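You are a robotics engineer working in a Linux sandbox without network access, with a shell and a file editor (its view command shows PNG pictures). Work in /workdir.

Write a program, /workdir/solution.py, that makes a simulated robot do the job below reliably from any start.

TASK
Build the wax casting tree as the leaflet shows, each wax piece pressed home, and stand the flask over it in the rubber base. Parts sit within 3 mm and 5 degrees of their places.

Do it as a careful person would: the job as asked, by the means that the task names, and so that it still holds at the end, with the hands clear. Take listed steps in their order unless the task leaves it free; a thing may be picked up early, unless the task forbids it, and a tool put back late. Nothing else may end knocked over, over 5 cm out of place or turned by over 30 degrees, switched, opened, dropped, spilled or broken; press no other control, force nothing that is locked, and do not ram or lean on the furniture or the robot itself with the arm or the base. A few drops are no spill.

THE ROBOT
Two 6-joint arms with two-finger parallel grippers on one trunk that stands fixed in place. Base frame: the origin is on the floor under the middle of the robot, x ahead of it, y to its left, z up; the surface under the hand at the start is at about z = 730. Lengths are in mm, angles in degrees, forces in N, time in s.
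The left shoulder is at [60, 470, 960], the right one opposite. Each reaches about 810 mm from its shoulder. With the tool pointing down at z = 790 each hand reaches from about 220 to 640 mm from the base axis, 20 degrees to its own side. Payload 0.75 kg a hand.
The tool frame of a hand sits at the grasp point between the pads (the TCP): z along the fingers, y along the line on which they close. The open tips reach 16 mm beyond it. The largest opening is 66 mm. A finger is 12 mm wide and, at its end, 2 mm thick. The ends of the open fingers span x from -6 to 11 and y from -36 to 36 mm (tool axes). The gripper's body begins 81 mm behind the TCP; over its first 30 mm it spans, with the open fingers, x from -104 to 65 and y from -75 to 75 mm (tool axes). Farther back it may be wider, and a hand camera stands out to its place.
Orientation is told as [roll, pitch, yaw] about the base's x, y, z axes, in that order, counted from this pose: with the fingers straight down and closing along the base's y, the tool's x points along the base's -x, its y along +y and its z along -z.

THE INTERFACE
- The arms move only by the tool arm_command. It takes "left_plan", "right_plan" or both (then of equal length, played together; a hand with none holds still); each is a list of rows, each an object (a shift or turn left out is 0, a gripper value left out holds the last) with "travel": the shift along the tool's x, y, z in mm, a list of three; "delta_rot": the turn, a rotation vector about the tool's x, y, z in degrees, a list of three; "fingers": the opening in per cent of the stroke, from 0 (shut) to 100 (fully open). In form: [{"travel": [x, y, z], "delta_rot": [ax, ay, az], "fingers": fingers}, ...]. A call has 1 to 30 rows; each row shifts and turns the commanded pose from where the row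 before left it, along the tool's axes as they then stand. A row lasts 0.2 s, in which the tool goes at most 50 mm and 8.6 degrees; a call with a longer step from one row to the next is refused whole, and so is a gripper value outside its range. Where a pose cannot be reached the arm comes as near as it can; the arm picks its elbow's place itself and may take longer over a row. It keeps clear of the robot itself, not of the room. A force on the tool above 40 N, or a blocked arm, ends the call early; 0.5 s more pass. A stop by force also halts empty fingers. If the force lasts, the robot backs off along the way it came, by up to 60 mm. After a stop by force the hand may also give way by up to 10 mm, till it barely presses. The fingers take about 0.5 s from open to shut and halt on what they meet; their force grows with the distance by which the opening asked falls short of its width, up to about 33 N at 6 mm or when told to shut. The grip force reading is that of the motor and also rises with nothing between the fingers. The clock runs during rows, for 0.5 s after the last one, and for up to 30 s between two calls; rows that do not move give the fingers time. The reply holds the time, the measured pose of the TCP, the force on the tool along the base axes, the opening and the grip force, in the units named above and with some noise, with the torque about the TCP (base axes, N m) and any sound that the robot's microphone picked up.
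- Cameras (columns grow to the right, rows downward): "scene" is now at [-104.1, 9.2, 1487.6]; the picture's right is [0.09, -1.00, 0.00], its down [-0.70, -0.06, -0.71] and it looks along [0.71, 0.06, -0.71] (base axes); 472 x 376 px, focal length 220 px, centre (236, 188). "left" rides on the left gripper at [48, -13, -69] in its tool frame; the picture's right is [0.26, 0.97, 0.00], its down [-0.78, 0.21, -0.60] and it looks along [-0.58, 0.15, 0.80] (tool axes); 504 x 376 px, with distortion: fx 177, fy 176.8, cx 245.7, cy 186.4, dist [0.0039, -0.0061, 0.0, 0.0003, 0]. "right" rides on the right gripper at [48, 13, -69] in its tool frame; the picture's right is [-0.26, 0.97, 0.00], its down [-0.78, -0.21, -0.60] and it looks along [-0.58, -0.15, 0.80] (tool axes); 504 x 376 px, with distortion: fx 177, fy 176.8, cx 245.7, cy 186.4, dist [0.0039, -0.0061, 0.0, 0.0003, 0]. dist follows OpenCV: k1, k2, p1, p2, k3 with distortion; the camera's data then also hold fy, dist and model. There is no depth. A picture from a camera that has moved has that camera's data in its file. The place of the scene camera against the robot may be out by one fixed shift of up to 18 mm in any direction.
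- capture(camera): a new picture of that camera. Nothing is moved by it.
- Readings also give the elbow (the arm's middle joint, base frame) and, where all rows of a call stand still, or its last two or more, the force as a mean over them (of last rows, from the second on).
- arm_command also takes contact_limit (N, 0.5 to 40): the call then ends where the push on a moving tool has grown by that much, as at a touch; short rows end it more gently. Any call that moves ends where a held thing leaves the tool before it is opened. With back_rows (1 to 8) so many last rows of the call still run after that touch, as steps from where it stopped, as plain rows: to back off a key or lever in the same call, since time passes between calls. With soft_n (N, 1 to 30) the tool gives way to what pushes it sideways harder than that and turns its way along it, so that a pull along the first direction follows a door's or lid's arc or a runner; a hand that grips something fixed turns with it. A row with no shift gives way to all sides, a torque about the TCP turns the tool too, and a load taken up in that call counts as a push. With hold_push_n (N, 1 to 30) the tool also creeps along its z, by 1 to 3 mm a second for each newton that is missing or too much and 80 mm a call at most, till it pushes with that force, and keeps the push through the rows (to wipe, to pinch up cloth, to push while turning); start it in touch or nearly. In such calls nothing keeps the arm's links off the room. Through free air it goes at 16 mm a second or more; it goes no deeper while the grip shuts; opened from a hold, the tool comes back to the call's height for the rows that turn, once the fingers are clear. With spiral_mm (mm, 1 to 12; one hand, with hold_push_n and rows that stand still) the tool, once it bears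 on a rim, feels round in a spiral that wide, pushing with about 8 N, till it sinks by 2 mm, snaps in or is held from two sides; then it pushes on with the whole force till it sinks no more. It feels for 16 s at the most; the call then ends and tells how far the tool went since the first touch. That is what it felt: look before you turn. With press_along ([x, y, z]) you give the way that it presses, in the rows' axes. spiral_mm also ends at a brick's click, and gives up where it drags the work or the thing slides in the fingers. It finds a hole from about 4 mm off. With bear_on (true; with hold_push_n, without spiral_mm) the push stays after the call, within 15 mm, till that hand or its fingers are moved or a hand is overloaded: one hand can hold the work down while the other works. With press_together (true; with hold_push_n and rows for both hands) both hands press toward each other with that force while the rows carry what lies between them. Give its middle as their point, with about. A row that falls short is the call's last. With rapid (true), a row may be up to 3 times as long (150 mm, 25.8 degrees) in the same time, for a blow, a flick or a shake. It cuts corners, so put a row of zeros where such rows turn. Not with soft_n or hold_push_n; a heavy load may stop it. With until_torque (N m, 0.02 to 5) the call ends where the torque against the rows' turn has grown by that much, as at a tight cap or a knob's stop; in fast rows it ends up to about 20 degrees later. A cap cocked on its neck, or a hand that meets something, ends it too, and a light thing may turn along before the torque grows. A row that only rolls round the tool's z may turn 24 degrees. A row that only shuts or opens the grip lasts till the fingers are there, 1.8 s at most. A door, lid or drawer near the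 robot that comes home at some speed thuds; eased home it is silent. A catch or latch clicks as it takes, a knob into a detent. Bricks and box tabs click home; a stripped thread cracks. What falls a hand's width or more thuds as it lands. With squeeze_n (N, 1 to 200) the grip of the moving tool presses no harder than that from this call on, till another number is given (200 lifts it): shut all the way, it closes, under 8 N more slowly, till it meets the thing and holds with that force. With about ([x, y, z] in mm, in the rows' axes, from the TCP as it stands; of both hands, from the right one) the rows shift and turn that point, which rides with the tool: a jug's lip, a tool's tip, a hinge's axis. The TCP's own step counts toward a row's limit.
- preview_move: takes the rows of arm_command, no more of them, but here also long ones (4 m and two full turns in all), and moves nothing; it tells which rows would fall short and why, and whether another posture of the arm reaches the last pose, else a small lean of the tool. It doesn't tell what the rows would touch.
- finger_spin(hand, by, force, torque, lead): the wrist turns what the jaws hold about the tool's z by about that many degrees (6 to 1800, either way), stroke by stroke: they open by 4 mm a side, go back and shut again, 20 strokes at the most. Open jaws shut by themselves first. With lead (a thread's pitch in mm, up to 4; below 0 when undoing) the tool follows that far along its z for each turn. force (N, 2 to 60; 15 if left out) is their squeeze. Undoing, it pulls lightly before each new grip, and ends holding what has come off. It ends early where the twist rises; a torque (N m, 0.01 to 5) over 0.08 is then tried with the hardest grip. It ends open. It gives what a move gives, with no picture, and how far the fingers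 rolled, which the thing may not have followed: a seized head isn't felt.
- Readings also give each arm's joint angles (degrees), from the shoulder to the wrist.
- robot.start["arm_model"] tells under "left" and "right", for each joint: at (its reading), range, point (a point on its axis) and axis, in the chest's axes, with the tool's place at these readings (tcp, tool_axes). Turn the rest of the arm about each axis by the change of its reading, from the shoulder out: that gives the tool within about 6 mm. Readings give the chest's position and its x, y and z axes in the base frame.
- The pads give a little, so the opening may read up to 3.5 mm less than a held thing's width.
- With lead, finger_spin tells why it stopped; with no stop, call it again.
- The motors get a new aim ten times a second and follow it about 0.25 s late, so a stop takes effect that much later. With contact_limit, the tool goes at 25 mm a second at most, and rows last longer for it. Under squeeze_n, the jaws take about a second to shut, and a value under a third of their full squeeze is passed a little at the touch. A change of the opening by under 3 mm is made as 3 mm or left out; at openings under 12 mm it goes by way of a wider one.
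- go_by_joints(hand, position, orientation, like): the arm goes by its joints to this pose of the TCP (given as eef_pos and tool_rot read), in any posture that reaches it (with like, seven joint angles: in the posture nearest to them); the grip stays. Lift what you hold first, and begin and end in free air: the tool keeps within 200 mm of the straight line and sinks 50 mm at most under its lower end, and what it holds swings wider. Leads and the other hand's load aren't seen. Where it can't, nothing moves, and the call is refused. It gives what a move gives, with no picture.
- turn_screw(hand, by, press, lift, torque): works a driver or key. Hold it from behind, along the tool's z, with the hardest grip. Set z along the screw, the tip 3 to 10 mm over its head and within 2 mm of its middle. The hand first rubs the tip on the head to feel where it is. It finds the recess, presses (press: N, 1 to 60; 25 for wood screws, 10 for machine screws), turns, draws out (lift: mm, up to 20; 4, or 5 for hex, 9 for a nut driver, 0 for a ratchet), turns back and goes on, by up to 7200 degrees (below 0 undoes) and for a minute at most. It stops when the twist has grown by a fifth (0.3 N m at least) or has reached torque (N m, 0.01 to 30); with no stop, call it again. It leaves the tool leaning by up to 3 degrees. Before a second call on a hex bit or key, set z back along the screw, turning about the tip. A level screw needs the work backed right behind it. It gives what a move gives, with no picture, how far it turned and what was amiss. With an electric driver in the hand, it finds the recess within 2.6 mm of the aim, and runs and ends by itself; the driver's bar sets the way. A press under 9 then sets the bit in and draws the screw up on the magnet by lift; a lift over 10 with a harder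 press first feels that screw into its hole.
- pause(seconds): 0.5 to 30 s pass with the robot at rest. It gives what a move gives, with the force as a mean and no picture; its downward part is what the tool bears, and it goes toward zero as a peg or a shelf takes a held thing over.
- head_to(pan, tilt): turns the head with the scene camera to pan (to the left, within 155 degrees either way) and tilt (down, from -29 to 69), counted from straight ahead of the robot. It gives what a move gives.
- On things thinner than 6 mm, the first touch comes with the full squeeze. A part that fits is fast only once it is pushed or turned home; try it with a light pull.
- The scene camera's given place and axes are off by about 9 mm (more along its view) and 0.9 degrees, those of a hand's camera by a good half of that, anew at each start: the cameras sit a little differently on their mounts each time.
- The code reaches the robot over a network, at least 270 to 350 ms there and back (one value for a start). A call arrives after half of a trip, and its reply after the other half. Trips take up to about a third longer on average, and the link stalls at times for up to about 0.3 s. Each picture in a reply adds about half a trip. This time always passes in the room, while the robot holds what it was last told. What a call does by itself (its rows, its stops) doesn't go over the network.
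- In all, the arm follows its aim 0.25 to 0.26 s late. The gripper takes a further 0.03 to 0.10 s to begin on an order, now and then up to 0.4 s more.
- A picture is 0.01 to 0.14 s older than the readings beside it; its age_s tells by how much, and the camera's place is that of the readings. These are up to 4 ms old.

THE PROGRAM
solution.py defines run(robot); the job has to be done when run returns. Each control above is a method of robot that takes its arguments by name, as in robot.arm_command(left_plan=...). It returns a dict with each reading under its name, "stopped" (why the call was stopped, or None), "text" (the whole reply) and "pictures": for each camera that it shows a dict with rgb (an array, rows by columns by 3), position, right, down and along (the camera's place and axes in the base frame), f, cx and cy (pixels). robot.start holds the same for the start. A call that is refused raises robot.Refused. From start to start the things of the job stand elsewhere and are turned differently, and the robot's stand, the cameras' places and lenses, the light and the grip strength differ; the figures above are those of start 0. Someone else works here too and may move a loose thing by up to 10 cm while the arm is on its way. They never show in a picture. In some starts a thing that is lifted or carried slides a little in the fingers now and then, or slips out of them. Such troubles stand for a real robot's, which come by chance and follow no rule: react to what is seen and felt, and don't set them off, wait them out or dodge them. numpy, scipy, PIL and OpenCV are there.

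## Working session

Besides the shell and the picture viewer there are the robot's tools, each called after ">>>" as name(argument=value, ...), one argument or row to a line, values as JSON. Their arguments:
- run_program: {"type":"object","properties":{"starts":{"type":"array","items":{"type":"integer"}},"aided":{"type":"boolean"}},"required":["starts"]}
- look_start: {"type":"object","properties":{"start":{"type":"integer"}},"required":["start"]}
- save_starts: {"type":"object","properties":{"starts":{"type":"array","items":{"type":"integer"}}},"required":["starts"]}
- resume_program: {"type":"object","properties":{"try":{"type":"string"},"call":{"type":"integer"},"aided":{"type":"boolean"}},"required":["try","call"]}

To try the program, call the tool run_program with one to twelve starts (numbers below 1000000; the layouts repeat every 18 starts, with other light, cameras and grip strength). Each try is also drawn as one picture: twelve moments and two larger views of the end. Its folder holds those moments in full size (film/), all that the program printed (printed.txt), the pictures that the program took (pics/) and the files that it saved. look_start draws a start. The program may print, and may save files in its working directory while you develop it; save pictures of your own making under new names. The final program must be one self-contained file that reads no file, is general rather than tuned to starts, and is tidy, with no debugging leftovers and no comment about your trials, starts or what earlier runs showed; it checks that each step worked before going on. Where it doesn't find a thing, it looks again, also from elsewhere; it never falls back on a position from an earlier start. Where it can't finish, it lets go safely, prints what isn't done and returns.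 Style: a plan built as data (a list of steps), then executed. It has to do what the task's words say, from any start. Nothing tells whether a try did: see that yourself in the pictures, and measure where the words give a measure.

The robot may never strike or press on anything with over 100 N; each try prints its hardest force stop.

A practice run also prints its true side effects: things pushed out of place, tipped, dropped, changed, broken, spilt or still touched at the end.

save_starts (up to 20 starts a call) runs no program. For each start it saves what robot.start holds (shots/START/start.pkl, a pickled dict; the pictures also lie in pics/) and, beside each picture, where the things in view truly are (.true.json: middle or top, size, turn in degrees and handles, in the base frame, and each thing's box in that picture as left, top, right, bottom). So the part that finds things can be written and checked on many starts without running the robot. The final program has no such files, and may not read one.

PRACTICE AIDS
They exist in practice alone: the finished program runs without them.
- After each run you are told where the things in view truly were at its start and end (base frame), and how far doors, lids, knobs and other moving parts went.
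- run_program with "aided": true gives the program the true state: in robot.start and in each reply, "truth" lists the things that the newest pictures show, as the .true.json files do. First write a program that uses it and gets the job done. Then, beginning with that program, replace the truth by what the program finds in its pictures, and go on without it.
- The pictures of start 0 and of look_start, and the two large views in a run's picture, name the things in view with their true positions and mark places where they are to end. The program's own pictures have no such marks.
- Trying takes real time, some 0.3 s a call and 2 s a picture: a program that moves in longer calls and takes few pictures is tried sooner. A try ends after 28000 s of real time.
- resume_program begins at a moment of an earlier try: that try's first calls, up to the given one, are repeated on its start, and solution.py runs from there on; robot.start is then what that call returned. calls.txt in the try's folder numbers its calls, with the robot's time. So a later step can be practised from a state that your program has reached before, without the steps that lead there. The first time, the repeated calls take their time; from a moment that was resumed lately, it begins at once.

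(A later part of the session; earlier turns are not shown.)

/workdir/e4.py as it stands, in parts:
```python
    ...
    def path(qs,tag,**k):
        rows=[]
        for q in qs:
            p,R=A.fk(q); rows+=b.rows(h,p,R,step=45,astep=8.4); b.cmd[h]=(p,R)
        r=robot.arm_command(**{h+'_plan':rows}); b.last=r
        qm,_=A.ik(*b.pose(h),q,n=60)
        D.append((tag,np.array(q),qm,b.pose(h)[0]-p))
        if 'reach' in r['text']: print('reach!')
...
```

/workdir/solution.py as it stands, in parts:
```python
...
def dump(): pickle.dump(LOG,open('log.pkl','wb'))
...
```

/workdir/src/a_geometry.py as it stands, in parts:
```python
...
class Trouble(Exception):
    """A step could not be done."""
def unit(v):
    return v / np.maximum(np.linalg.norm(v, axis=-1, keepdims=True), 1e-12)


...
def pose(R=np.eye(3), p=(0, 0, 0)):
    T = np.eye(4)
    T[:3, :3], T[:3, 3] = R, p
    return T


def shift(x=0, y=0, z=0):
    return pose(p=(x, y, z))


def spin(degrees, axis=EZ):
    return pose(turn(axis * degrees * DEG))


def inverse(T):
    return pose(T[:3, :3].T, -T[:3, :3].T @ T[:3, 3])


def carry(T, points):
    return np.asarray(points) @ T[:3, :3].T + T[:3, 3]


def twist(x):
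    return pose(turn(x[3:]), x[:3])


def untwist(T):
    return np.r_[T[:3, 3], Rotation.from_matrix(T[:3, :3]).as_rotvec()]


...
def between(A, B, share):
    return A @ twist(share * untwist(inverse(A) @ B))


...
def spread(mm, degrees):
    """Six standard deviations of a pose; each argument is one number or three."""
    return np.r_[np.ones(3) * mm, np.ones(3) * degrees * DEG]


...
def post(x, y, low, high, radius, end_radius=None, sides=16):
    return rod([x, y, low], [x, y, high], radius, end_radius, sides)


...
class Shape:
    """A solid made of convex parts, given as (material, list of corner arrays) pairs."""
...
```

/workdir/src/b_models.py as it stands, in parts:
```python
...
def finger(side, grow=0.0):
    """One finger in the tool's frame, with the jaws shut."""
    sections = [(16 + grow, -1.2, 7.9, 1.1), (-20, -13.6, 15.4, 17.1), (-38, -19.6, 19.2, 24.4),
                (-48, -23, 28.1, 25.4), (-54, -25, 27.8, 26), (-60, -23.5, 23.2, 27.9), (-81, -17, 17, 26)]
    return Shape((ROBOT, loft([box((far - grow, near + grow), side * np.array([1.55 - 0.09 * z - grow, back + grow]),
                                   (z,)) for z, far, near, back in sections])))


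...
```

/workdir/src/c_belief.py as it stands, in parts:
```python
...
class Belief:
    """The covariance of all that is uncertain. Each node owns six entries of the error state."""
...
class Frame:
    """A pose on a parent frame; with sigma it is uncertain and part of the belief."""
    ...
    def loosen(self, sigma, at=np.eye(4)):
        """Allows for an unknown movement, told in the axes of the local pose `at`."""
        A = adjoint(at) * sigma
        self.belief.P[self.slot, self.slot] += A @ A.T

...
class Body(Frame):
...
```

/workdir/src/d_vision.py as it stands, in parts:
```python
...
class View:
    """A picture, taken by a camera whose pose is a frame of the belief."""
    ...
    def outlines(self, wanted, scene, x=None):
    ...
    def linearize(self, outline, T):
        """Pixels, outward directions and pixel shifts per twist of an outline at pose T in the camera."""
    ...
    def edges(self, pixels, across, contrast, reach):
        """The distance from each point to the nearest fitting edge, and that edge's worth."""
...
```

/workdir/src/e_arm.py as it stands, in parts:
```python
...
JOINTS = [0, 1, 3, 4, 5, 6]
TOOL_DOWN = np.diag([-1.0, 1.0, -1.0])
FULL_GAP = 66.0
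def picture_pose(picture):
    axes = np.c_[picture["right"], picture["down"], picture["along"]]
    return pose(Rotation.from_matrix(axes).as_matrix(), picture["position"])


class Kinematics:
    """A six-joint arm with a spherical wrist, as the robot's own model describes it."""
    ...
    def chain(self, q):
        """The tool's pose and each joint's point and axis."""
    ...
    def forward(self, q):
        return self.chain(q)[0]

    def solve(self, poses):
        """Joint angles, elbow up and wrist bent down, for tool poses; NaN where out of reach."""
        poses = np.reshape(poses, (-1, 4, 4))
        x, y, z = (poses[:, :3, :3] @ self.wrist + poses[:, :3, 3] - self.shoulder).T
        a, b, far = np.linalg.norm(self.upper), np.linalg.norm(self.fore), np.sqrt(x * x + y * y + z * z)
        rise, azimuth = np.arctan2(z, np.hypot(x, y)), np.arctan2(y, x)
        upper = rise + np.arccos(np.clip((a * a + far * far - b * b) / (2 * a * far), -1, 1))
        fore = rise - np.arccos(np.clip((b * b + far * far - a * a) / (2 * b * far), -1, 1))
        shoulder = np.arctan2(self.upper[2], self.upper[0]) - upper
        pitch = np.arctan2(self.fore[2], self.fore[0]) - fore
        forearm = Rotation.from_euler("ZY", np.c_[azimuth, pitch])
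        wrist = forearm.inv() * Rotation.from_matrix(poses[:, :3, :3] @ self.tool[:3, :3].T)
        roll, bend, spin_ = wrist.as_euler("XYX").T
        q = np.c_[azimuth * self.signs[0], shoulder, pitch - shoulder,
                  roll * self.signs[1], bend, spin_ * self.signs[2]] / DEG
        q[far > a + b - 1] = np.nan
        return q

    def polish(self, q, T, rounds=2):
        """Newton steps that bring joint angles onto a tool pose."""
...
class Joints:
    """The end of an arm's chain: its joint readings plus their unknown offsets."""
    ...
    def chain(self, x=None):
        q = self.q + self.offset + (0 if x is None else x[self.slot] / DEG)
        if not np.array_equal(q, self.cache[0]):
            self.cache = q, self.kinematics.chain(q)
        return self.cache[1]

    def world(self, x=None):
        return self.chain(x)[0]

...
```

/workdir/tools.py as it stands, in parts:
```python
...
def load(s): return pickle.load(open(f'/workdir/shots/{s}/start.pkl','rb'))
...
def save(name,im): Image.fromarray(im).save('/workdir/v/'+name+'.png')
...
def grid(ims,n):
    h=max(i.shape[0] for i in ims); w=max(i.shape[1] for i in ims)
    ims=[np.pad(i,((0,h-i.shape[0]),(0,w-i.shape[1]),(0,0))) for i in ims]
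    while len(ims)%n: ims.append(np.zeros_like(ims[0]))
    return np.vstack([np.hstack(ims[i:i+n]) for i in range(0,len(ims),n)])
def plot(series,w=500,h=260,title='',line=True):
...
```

```bash
cd /workdir && python3 - <<'E'
p='src/e_arm.py';s=open(p).read()
s=s.replace('as_euler("XYX")','as_euler("ZYZ")')
s+='''# Joint friction: a joint rests up to SLACK on either side of its command plus SAG.
SAG = np.array([0, 0.7, 0, 0, 0.2, 0])
SLACK = np.array([0.15, 1.3, 0.35, 0.25, 0.3, 0.25])
WANDER = spread(0.5, 0.15)
FINGERS = [finger(side) for side in (-1, 1)]
FINGER_COVERS = [finger(side, grow=0.9) for side in (-1, 1)]
HOUSING = Shape((ROBOT, [box((-27, 27), (-76, 76), (-128, -81)), box((-104, -20), (-23, 23), (-155, -88)),
                         post(0, 0, -235, -128, 32, sides=8)]))
LINK = Shape((ROBOT, [post(0, 0, -20, 320, 32, sides=8)]))


def finger_balls(shape):
    """Balls (x, y, z, radius) that trace the surface of a finger."""
    balls = []
    for part in shape.parts:
        low, high = part.reshape(2, 4, 3)
        for share in np.linspace(0, 1, 10 if part[:, 2].max() > 0 else 2, endpoint=False):
            corners = low + share * (high - low)
            balls += [[*(a + b) / 2, 0] for a, b in itertools.combinations_with_replacement(corners, 2)]
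    return np.unique(np.round(balls, 2), axis=0)


FINGER_BALLS = [finger_balls(shape) for shape in FINGERS]
HOUSING_BALLS = np.array([[x, y, z, 14] for x in (-14, 14) for y in range(-64, 65, 16) for z in (-94, -115)]
                         + [[x, y, z, 15] for x in (-91, -68, -40) for y in (-10, 10) for z in (-103, -124, -142)]
                         + [[0, 0, z, 36] for z in (-150, -175, -200)], float)


class Arm:
    """One arm with its gripper and camera."""

    def __init__(self, robot, name, belief):
        self.robot, self.name, self.belief = robot, name, belief
        start = robot.start
        self.kinematics = Kinematics(start["arm_model"][name], np.array(start["chest position"]))
        self.joints = Joints(belief, self.kinematics)
        self.tool = Frame(belief, self.joints, np.eye(4), WANDER)
        self.fingers = [Body(belief, "finger", shape, self.tool, np.eye(4)) for shape in FINGERS]
        self.covers = [Body(belief, "finger", shape, self.tool, np.eye(4)) for shape in FINGER_COVERS]
        self.links = [Body(belief, "link", LINK, None, np.eye(4)) for _ in range(2)]
        self.housing = Body(belief, "housing", HOUSING, self.tool, np.eye(4))
        self.held = None
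        self.read(start)
        self.mount = inverse(self.kinematics.forward(self.q)) @ picture_pose(start["pictures"][name])
        self.camera = Frame(belief, self.tool, self.mount, spread((3, 3, 8), 0.5))
        self.command = self.q.copy()

    @property
    def q(self):
        return self.joints.q

    def read(self, reply):
        R = Rotation.from_euler("xyz", reply[self.name + "_tool_rot"], degrees=True).as_matrix() @ TOOL_DOWN
        angles = np.array(reply[self.name + "_joint angles"])[JOINTS]
        self.moved_to(self.kinematics.polish(angles, pose(R, reply[self.name + "_eef_pos"])))
        self.gap, self.force = reply[self.name + "_finger_gap"], np.array(reply[self.name + "_force"])
        for side, plain, cover in zip((-1, 1), self.fingers, self.covers):
            plain.T = cover.T = shift(y=side * self.gap / 2)

    def moved_to(self, q):
        """Takes new joint readings; what was learnt of the local error fades with the distance."""
        kept, slot, P = np.exp(-np.linalg.norm(q - self.q) / 60), self.tool.slot, self.belief.P
        P[slot, :] *= kept
        P[:, slot] *= kept
        self.tool.loosen(WANDER * np.sqrt(1 - kept ** 2))
        self.tool.T, self.joints.q = twist(kept * untwist(self.tool.T)), q
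        _, points, axes = self.joints.chain()
        for link, a, b in zip(self.links, points[[1, 2]], points[[2, 4]]):
            link.T = pose(np.c_[np.cross(axes[1], unit(b - a)), axes[1], unit(b - a)], a)

    def view(self):
        picture = self.robot.capture(camera=self.name)["pictures"][self.name]
        self.moved_to(self.kinematics.polish(self.q, picture_pose(picture) @ inverse(self.mount)))
        return View(picture, self.camera)

    def pose_at(self, q):
        return self.kinematics.forward(q + self.joints.offset) @ self.tool.T

    def angles_for(self, poses):
        """The joint readings at which the tool truly stands at these poses; NaN where it cannot."""
        q = self.kinematics.solve(poses @ inverse(self.tool.T)) - self.joints.offset
        low, high = np.array([[-120, -60, 21, -150, 12, -168], [120, 67, 150, 150, 120, 168]])
        q[~((q > low) & (q < high)).all(1)] = np.nan
        return q

    def exact(self, T):
        q = self.kinematics.solve(T @ inverse(self.tool.T))[0]
        if np.isnan(q).any():
            raise Trouble(f"the {self.name} arm cannot reach")
        return self.kinematics.polish(q, T @ inverse(self.tool.T)) - self.joints.offset

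    def balls(self, q, gap):
        """Points and radii that cover the arm; the fingers' points come first."""
        T, points, _ = self.kinematics.chain(q + self.joints.offset)
        x, y, z = self.camera.T[:3, 3]
        local = np.vstack([FINGER_BALLS[0] - [0, gap / 2, 0, 0], FINGER_BALLS[1] + [0, gap / 2, 0, 0], HOUSING_BALLS,
                           [[self.mount[0, 3] + 6, self.mount[1, 3], self.mount[2, 3] - 7, 15], [x, y, z, 4]]])
        links = np.vstack([np.linspace(points[4], points[2], 8), np.linspace(points[2], points[1], 8)[1:5]])
        return (np.vstack([carry(T @ self.tool.T, local[:, :3]), links]),
                np.r_[local[:, 3], np.full(len(links), 38)])

    def send(self, commands, gap=None, **options):
        """Plays joint commands, a row for each; tells whether all of them ran."""
        rows, last = [], self.kinematics.forward(self.command)
        for command in commands:
            goal = self.kinematics.forward(command)
            step = untwist(inverse(last) @ goal)
            count = int(max(np.linalg.norm(step[:3]) / 49, np.linalg.norm(step[3:]) / DEG / 8.4)) + 1
            for left in range(count, 0, -1):
                step = untwist(inverse(last) @ goal) / left
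                rows.append({"travel": step[:3].tolist(), "delta_rot": (step[3:] / DEG).tolist()})
                last = last @ twist(step)
        if gap is not None:
            rows[0]["fingers"] = float(np.clip(100 * gap / FULL_GAP, 0, 100))
        for first in range(0, len(rows), 30):
            self.reply = self.robot.arm_command(**{self.name + "_plan": rows[first:first + 30]}, **options)
            self.read(self.reply)
            if self.reply["stopped"] or "out of reach" in self.reply["text"]:
                self.command = self.q.copy()
                return False
        self.command = np.array(commands[-1])
        return True

    def aims(self, path):
        """The commands under which the joints, for all their friction, follow a path."""
        aims, side = [], np.clip((self.command + SAG - self.q) / SLACK, -1, 1)
        for before, q in zip([self.q, *path], path):
            side = np.clip(side + (q - before) / 0.05, -1, 1)
            aims.append(q - SAG + SLACK * side)
        return aims

    def follow(self, path, gap=None, rest=1, **options):
        aims = self.aims(path)
        return self.send(aims + aims[-1:] * rest, gap, **options)

    def grip(self, gap, rest=3):
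        self.send([self.command] * rest, gap)

    def glide(self, a, b, speed=30):
        """A joint path from a to b that starts and ends gently; speed is in mm a row."""
        step = untwist(inverse(self.kinematics.forward(a)) @ self.kinematics.forward(b))
        length = max(np.linalg.norm(step[:3]), 5.5 * np.linalg.norm(step[3:]) / DEG, 4.5 * np.abs(b - a).max())
        share = np.linspace(0, 1, int(1.3 * length / speed) + 3)[1:]
        return list(a + np.outer(share - 0.6 * np.sin(2 * np.pi * share) / (2 * np.pi), b - a))

    def line(self, A, B, step=5):
        """A joint path along the straight line between two tool poses."""
        count = int(np.linalg.norm(A[:3, 3] - B[:3, 3]) / step) + 1
        return [self.exact(between(A, B, share)) for share in np.linspace(0, 1, count + 1)[1:]]


def lean(azimuth, tilt, roll=0):
    """The tool pointing down, tilted towards an azimuth with its camera beneath, then rolled."""
    return spin(azimuth) @ spin(-tilt, EY) @ pose(TOOL_DOWN) @ spin(roll)


'''
open(p,'w').write(s)
E
cat > dev.py <<'E'

# ---- development wrapper (never part of the final program)
import pickle as _pk, traceback as _tb, time as _tm
np.set_printoptions(suppress=True,precision=2,linewidth=160)
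DEV={'log':[],'fits':[],'note':''}
class _Tap:
    def __init__(s,r): s._r=r;s.start=r.start;s.Refused=r.Refused;DEV['log'].append(('start',{},r.start))
    def __getattr__(s,n):
        def f(**k):
            o=getattr(s._r,n)(**k);DEV['log'].append((n,k,o));DEV['last']=o
            if o.get('truth'): DEV['truth']=o['truth']
            if n=='arm_command':
                ex=[l for l in o['text'].split('\n') if l and not l.startswith(('left_','right_','time','chest','head','right joints allow','left joints allow','stops so'))]
                if ex or o['stopped']: print('  ! call',len(DEV['log'])-1,o['stopped'],ex)
            return o
        return f
_fit=View.fit
def _fit2(s,wanted,scene,rng,needed=()):
    t=_tm.process_time();ok=_fit(s,wanted,scene,rng,needed);t=_tm.process_time()-t
    pts=[]
    for o in s.outlines(wanted,scene):
        P,m,_=s.linearize(o,inverse(s.camera.world())@o.body.world());e,w=s.edges(P,m,o.contrast,1.5);pts.append((o.body.name,P.astype(np.float32),(w*(np.abs(e)<1)).astype(np.float16)))
    call=max([i for i,l in enumerate(DEV['log']) if any(p['rgb'] is s.rgb for p in l[2].get('pictures',{}).values())],default=-1)
    DEV['fits'].append(dict(call=call,rgb=s.rgb,ok=ok,pts=pts,note=DEV['note'],t=t,sur=getattr(s,'surprise',0),cam=s.camera.world(),sup=[(b.name,round(float(b.support),2),int(b.samples)) for b in wanted if b.samples],poses=[(b.name,b.world()) for b in scene]))
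    return ok
View.fit=_fit2
_run=run
def run(robot):
    try: _run(_Tap(robot))
    except Exception: print(_tb.format_exc()[-1500:])
    _pk.dump(DEV,open('dev.pkl','wb'))
E
cat > mk.sh <<'E'
#!/bin/bash
# usage: mk.sh [experiment.py]  -> solution.py with the dev wrapper ; mk.sh final -> clean
cd /workdir
if [ "$1" = final ]; then cat src/*.py > solution.py; else cat src/*.py $1 dev.py > solution.py; fi
python3 -c "import ast;ast.parse(open('solution.py').read())" && wc -l solution.py
E
chmod +x mk.sh
cat > x1.py <<'E'
def run(robot):
    B=Belief();L=Arm(robot,'left',B)
    T=shift(470,60,900)@lean(-90,45);q=L.exact(T);print(q)
    L.follow(L.glide(L.q,q),gap=5)
    P=lambda: L.kinematics.forward(L.q)[:3,3]
    c0=L.command.copy()
    def ob(c,off,n=10,rest=4):
        sh=np.r_[.5,1,1,np.linspace(1,0,n+1)[1:]**1.5]
        L.send([c+off*s for s in sh]+[c]*rest)
    off=np.array([1.2,-4,2.5,2.5,2.5,2.5])
    c=q-SAG-SLACK*np.sign(off)
    for i in range(5):
        ob(c,off);a=P();e=L.q-q;L.send([c]*10);print('all',e,a-T[:3,3],'creep',P()-a)
    rng=np.random.default_rng(0)
    for name,o in (('wrist',[0,0,0,2,2,0]),('wrist-',[0,0,0,-2,-2,0]),('waist',[1,0,0,0,0,0]),('elbow',[0,0,-2,0,0,0]),('sh',[0,-3.5,0,0,0,0])):
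        o=np.array(o,float);E=[];q0=L.q.copy()
        for i in range(7):
            d=(o!=0)*rng.uniform(-.3,.3,6);ob(c+d,o,8);E.append(L.q-q-d)
        print(name,'mean',np.mean(E,0),'std',np.std(E,0).round(3).tolist())
    for rep in range(2):
        ob(c,off);a=P();q0=L.q.copy()
        for i in range(8):
            L.send([c+[0,.1*i+.05,0,0,0,0]]+[c+[0,.1*i+.1,0,0,0,0]]*3);print(P()-a,end='')
        print(L.q-q0)
    for rep in range(3):
        ob(c,off);a=P();q0=L.q.copy();T0=L.pose_at(L.q)
        L.follow(L.line(T0,shift(z=-4)@T0,1),rest=3);print('cart',P()-a,end='')
        L.follow(L.line(shift(z=-4)@T0,shift(z=-13)@T0,1.5),rest=3);print(P()-a)
E
./mk.sh x1.py
```

```text
872 solution.py
```

>>> run_program(
  starts=[12],
  aided=true,
)

```text
start 12: the program ran to its end; ended at 245 s after 73 calls; force stops 0; side effects: none; picture: runs/009_start12/film.png
truly, at the start (base frame, mm): steel casting flask middle [464.0, -207.0, 809.0], turned 14.0 degrees; red wax tier middle [333.0, -1.0, 762.0], turned -168.0 degrees; green wax tier middle [451.0, -351.0, 766.0], turned -56.0 degrees; beeswax ring middle [360.0, 260.0, 762.0], turned -90.0 degrees; beeswax ring middle [360.0, 210.0, 762.0], turned -90.0 degrees; beeswax ring middle [360.0, 160.0, 762.0], turned -90.0 degrees; beeswax ring middle [360.0, 110.0, 762.0], turned -90.0 degrees; beeswax leaf middle [450.0, 260.0, 765.0], turned -90.0 degrees; beeswax leaf middle [450.0, 210.0, 765.0], turned -90.0 degrees; beeswax leaf middle [450.0, 160.0, 765.0], turned -90.0 degrees; beeswax leaf middle [450.0, 110.0, 765.0], turned -90.0 degrees; rubber sprue base middle [470.0, -30.0, 750.0], turned -90.0 degrees; casting kit board middle [450.0, -30.0, 741.0], turned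 -90.0 degrees; striped cloth middle [465.0, 463.0, 757.0], its own corners [[564.0, 511.0, 748.0], [596.0, 466.0, 744.0], [375.0, 345.0, 730.0], [369.0, 514.0, 730.0]], 29% lying open
truly, at the end (base frame, mm): steel casting flask middle [464.0, -207.0, 809.0], turned 14.0 degrees; red wax tier middle [333.0, -1.0, 762.0], turned -168.0 degrees; green wax tier middle [451.0, -351.0, 766.0], turned -56.0 degrees; beeswax ring middle [360.0, 260.0, 762.0], turned -90.0 degrees; beeswax ring middle [360.0, 210.0, 762.0], turned -90.0 degrees; beeswax ring middle [360.0, 160.0, 762.0], turned -90.0 degrees; beeswax ring middle [360.0, 110.0, 762.0], turned -90.0 degrees; beeswax leaf middle [450.0, 260.0, 765.0], turned -90.0 degrees; beeswax leaf middle [450.0, 210.0, 765.0], turned -90.0 degrees; beeswax leaf middle [450.0, 160.0, 765.0], turned -90.0 degrees; beeswax leaf middle [450.0, 110.0, 765.0], turned -90.0 degrees; rubber sprue base middle [470.0, -30.0, 750.0], turned -90.0 degrees; casting kit board middle [450.0, -30.0, 741.0], turned -90.0 degrees; casting tree leaflet middle [728.0, -30.0, 863.0], turned -90.0 degrees; striped cloth middle [465.0, 463.0, 757.0], its own corners [[564.0, 511.0, 748.0], [596.0, 466.0, 744.0], [375.0, 345.0, 730.0], [369.0, 514.0, 730.0]], 29% lying open
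[ 33.24  34.86  81.01  51.64  48.91 -86.95]
all [-0.17  0.18 -0.44 -0.47 -0.15 -0.01] [3.4 1.  0.1] creep [ 0.3  0.1 -0.4]
all [-0.01  0.2  -0.42 -0.97 -0.14  0.47] [ 2.2  0.9 -1.2] creep [ 0.5 -0.2 -0. ]
all [-0.01  0.16 -0.44 -1.   -0.07  0.6 ] [ 2.1  0.9 -0.8] creep [ 0.7 -0.1 -0. ]
all [ 0.03  0.24 -0.52 -1.13  0.01  0.71] [ 1.8  0.7 -1.3] creep [ 1.  -0.2  0.4]
all [-0.07  0.11 -0.21 -0.75 -0.16  0.5 ] [ 1.9  1.4 -1.2] creep [ 0.8 -0.4  0.4]
wrist mean [-0.13  0.69 -0.88 -0.68 -0.05  0.37] std [0.006, 0.066, 0.063, 0.147, 0.186, 0.161]
wrist- mean [-0.06  0.87 -0.97 -1.23 -0.4   0.47] std [0.03, 0.045, 0.093, 0.221, 0.144, 0.134]
waist mean [ 0.11  1.02 -1.12 -1.   -0.22  0.57] std [0.083, 0.048, 0.081, 0.144, 0.093, 0.228]
elbow mean [ 0.13  1.14 -1.43 -0.92 -0.47  0.34] std [0.018, 0.029, 0.164, 0.162, 0.109, 0.191]
sh mean [ 0.22  0.31 -0.9  -0.86 -0.7   0.39] std [0.049, 0.136, 0.051, 0.183, 0.067, 0.164]
[ 0.4 -0.  -0.4][ 1.6 -0.  -0.9][ 2.1 -0.1 -1. ][ 1.8  0.3 -2. ][ 1.9  0.2 -2.6][ 1.9  0.2 -2.9][ 1.6  0.1 -3.9][ 1.6  0.3 -4.7][-0.09  0.52  0.05  0.39 -0.48 -0.87]
[ 0.4 -0.1  0.1][ 0.5 -0.2 -0.4][ 0.5 -0.3 -1.1][ 1.  -0.4 -1.2][ 0.9 -0.5 -1.7][ 0.1  1.  -6. ][ 0.1  0.9 -6. ][ 0.2  0.7 -6.9][-0.03  0.81 -0.33 -0.43  0.18  0.05]
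cart [ 0.8 -0.3 -3.7][  0.9  -0.7 -12.8]
cart [ 1.8  0.4 -4.8][  2.   -0.1 -12.4]
cart [ 0.9 -0.2 -5.2][  1.3  -1.  -12.3]
```

```bash
cd /workdir && cat > env.py <<'E'
import glob,pickle,sys,time
exec(''.join(open(f).read() for f in sorted(glob.glob('/workdir/src/*.py'))))
from tools import up,save,grid,plot,rot,rd
np.set_printoptions(suppress=True,precision=2,linewidth=160)
def dev(run): return pickle.load(open(glob.glob(f'/workdir/runs/{run}*/dev.pkl')[0],'rb'))
def toolpose(r,h): return pose(Rotation.from_euler('xyz',r[h+'_tool_rot'],degrees=True).as_matrix()@TOOL_DOWN,r[h+'_eef_pos'])
def series(D,h):
    S=D['log'][0][2];K=Kinematics(S['arm_model'][h],np.array(S['chest position']));C=toolpose(S,h);out=[]
    for i,(n,k,r) in enumerate(D['log']):
        if n!='arm_command' or h+'_plan' not in k: continue
        for row in k[h+'_plan']: C=C@twist(np.r_[row['travel'],np.radians(row['delta_rot'])])
        raw=np.array(r[h+'_joint angles'])[JOINTS];q=K.polish(raw,toolpose(r,h));c=K.polish(K.solve(C)[0],C)
        T,P,A=K.chain(q);tau=np.cross(A,T[:3,3]-P)@r[h+'_force']/1000+A@r[h+'_torque']
        if r['stopped']: C=toolpose(r,h)
        out.append(dict(i=i,t=r['time_s'],raw=raw,q=q,c=c,tau=tau,F=np.array(r[h+'_force']),p=T[:3,3]))
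    return {k:np.array([o[k] for o in out]) for k in out[0]}
E
cat > t4.py <<'E'
from env import *
s=series(dev('009'),'left')
print((s['q']-s['raw']).mean(0),(s['q']-s['raw']).std(0))
ims=[plot([(s['t'],(s['q']-s['c'])[:,j])],title='q-c %d'%j) for j in range(6)]+[plot([((s['q']-s['c'])[:,j],s['tau'][:,j])],title='tau vs q-c %d'%j,line=False) for j in range(6)]
save('a',grid(ims,3))
E
python3 t4.py
```

```text
[-0.01  0.    0.    0.01 -0.01 -0.03] [0.03 0.04 0.06 0.05 0.06 0.06]
```

View /workdir/v/a.png

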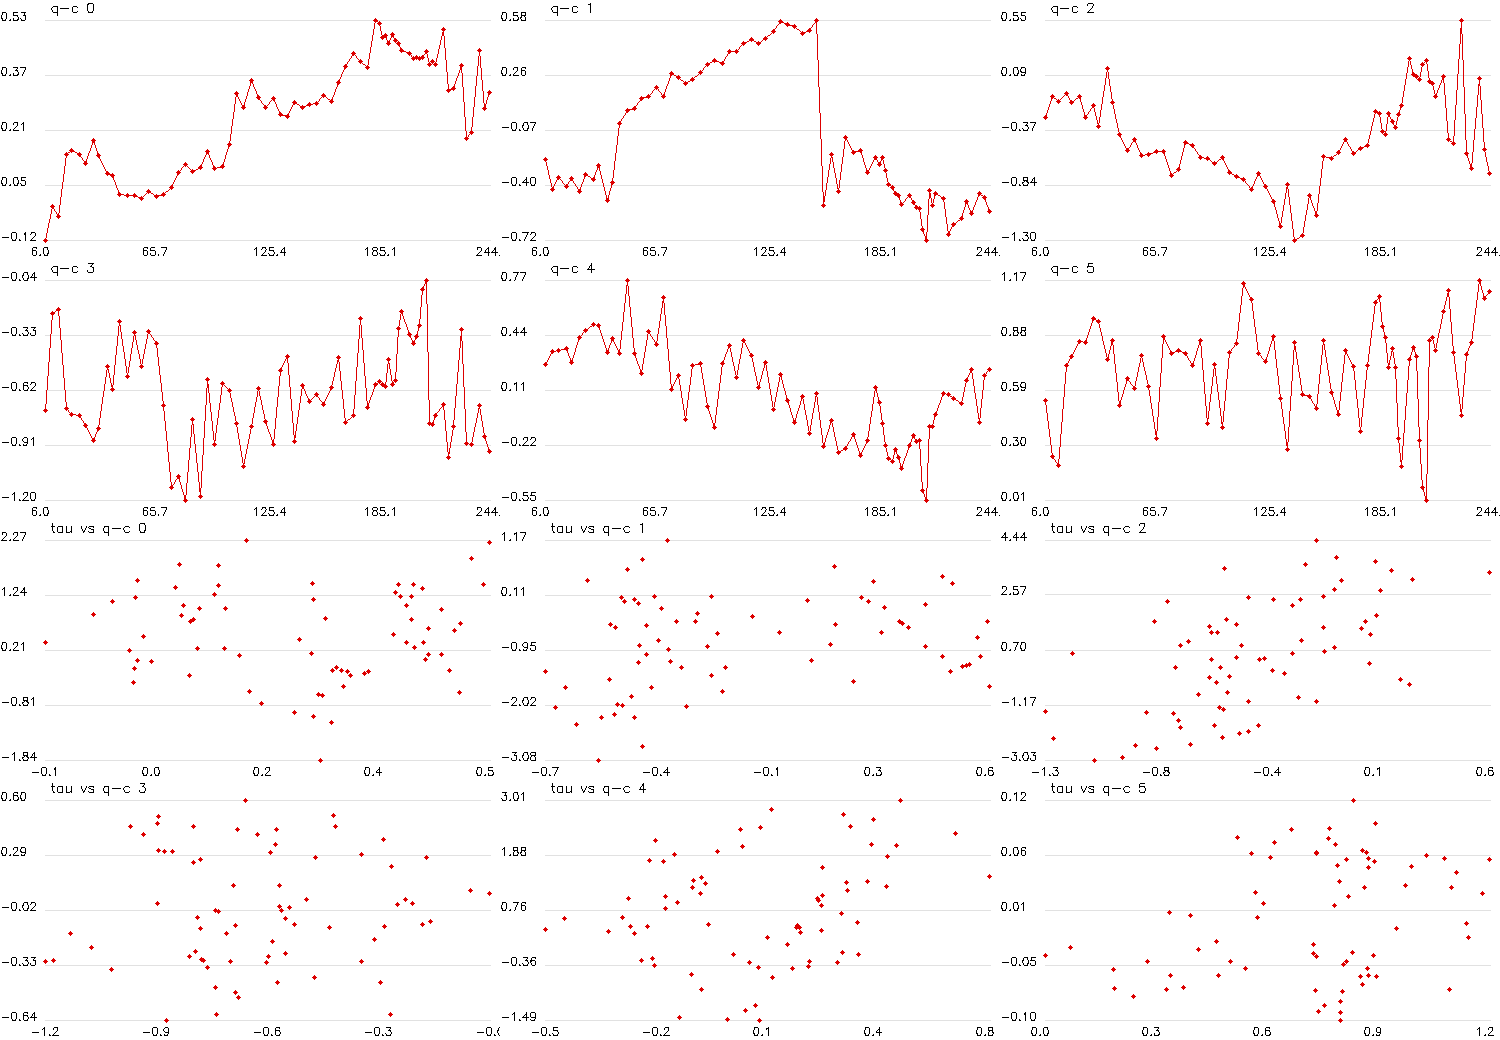

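```bash
cd /workdir && cat > x1.py <<'E'
def run(robot):
    B=Belief();L=Arm(robot,'left',B)
    T=shift(470,60,900)@lean(-90,45);q=L.exact(T)
    L.follow(L.glide(L.q,q),gap=5)
    c=L.command.copy()
    for i in range(25): robot.pause(seconds=.5)
    for i in range(25): L.send([c])
    for i in range(25): L.send([c+[.02*(-1)**i,0,0,0,0,0]])
    for i in range(20): L.send([c+[.5,0,0,0,0,0],c])
    for i in range(20): robot.pause(seconds=.5)
E
./mk.sh x1.py
cat > t4.py <<'E'
from env import *
D=dev(sys.argv[1]);S=D['log'][0][2];K=Kinematics(S['arm_model']['left'],np.array(S['chest position']))
R=[r for n,k,r in D['log'][1:]];t=np.array([r['time_s'] for r in R]);q=np.array([K.polish(np.array(r['left_joint angles'])[JOINTS],toolpose(r,'left')) for r in R]);p=np.array([r['left_eef_pos'] for r in R]);F=np.array([r['left_force'] for r in R])
raw=np.array([np.array(r['left_joint angles'])[JOINTS] for r in R])
save('a',grid([plot([(t,q[:,j]),(t,raw[:,j])],title='q %d'%j) for j in range(6)]+[plot([(t,p[:,j])],title='p %d'%j) for j in range(3)]+[plot([(t,F[:,j])],title='F %d'%j) for j in range(3)],3));print(t[[25,50,75,95]])
E
```

```text
854 solution.py
```

>>> run_program(
  starts=[12],
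  aided=true,
)

```text
start 12: the program ran to its end; ended at 151 s after 116 calls; force stops 0; side effects: none; picture: runs/010_start12/film.png
truly, at the start (base frame, mm): steel casting flask middle [464.0, -207.0, 809.0], turned 14.0 degrees; red wax tier middle [333.0, -1.0, 762.0], turned -168.0 degrees; green wax tier middle [451.0, -351.0, 766.0], turned -56.0 degrees; beeswax ring middle [360.0, 260.0, 762.0], turned -90.0 degrees; beeswax ring middle [360.0, 210.0, 762.0], turned -90.0 degrees; beeswax ring middle [360.0, 160.0, 762.0], turned -90.0 degrees; beeswax ring middle [360.0, 110.0, 762.0], turned -90.0 degrees; beeswax leaf middle [450.0, 260.0, 765.0], turned -90.0 degrees; beeswax leaf middle [450.0, 210.0, 765.0], turned -90.0 degrees; beeswax leaf middle [450.0, 160.0, 765.0], turned -90.0 degrees; beeswax leaf middle [450.0, 110.0, 765.0], turned -90.0 degrees; rubber sprue base middle [470.0, -30.0, 750.0], turned -90.0 degrees; casting kit board middle [450.0, -30.0, 741.0], turned -90.0 degrees; striped cloth middle [465.0, 463.0, 757.0], its own corners [[564.0, 511.0, 748.0], [596.0, 466.0, 744.0], [375.0, 345.0, 730.0], [369.0, 514.0, 730.0]], 29% lying open
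truly, at the end (base frame, mm): steel casting flask middle [464.0, -207.0, 809.0], turned 14.0 degrees; red wax tier middle [333.0, -1.0, 762.0], turned -168.0 degrees; green wax tier middle [451.0, -351.0, 766.0], turned -56.0 degrees; beeswax ring middle [360.0, 260.0, 762.0], turned -90.0 degrees; beeswax ring middle [360.0, 210.0, 762.0], turned -90.0 degrees; beeswax ring middle [360.0, 160.0, 762.0], turned -90.0 degrees; beeswax ring middle [360.0, 110.0, 762.0], turned -90.0 degrees; beeswax leaf middle [450.0, 260.0, 765.0], turned -90.0 degrees; beeswax leaf middle [450.0, 210.0, 765.0], turned -90.0 degrees; beeswax leaf middle [450.0, 160.0, 765.0], turned -90.0 degrees; beeswax leaf middle [450.0, 110.0, 765.0], turned -90.0 degrees; rubber sprue base middle [470.0, -30.0, 750.0], turned -90.0 degrees; casting kit board middle [450.0, -30.0, 741.0], turned -90.0 degrees; casting tree leaflet middle [728.0, -30.0, 863.0], turned -90.0 degrees; striped cloth middle [465.0, 463.0, 757.0], its own corners [[564.0, 511.0, 748.0], [596.0, 466.0, 744.0], [375.0, 345.0, 730.0], [369.0, 514.0, 730.0]], 29% lying open
```

```bash
cd /workdir && python3 t4.py 010
```

```text
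[ 41.2  68.9  96.8 123. ]
```

View /workdir/v/a.png

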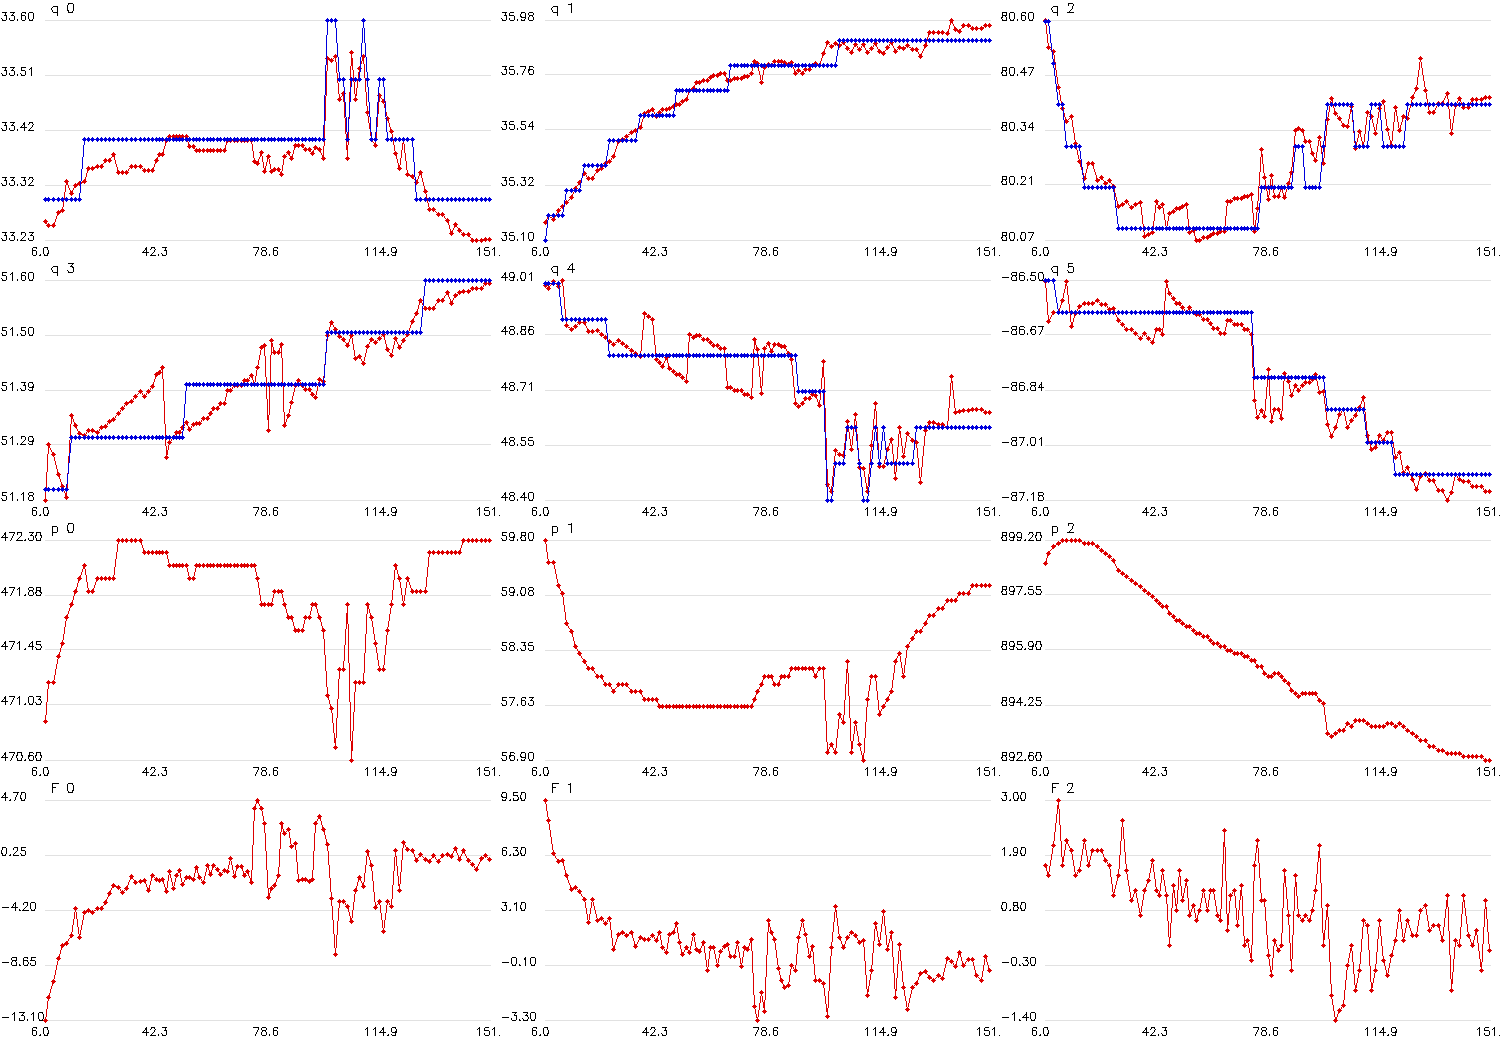

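```bash
cd /workdir && cat >> t4.py <<'E'
tau=[]
for r,qq in zip(R,q):
    T,P,A=K.chain(qq);tau.append(np.cross(A,T[:3,3]-P)@r['left_force']/1000+A@r['left_torque'])
tau=np.array(tau);M=np.array([r['left_torque'] for r in R])
save('a',grid([plot([(t,tau[:,j])],title='tau %d'%j) for j in range(6)]+[plot([(t,M[:,j])],title='M %d'%j) for j in range(3)],3))
print(R[60]['text'])
E
python3 t4.py 010
```

```text
[ 41.2  68.9  96.8 123. ]
time_s: 79.9
left_eef_pos: [471.8, 58.0, 895.1]
left_tool_rot: [0.0, -44.8, -90.1]
left_force: [-2.5, 1.8, -0.5]
left_torque: [0.02, -0.01, -0.03]
left_finger_gap: 4.1
left_grasp_force: 0.1
left_joint angles: [33.4, 35.8, 0.0, 80.2, 51.4, 48.8, -86.8]
left_elbow: [247.1, 347.0, 1168.0]
right_eef_pos: [284.4, -56.9, 1034.0]
right_tool_rot: [-0.5, 0.2, 0.1]
right_force: [0.8, 0.1, -0.1]
right_torque: [0.0, 0.02, 0.03]
right_finger_gap: 66.1
right_grasp_force: 0.0
right_joint angles: [61.5, 23.2, 0.0, 62.7, 0.0, 94.7, 61.4]
right_elbow: [142.1, -317.9, 1212.1]
left joints allow a turn about the tool's z of: [80.0, -260.0]
chest position: [-0.1, 0.0, 960.1]
chest axes: [[1.0, 0.0, 0.0], [0.0, 1.0, 0.0], [0.0, 0.0, 1.0]]
head pan, tilt: [-8.3, 57.8]
```

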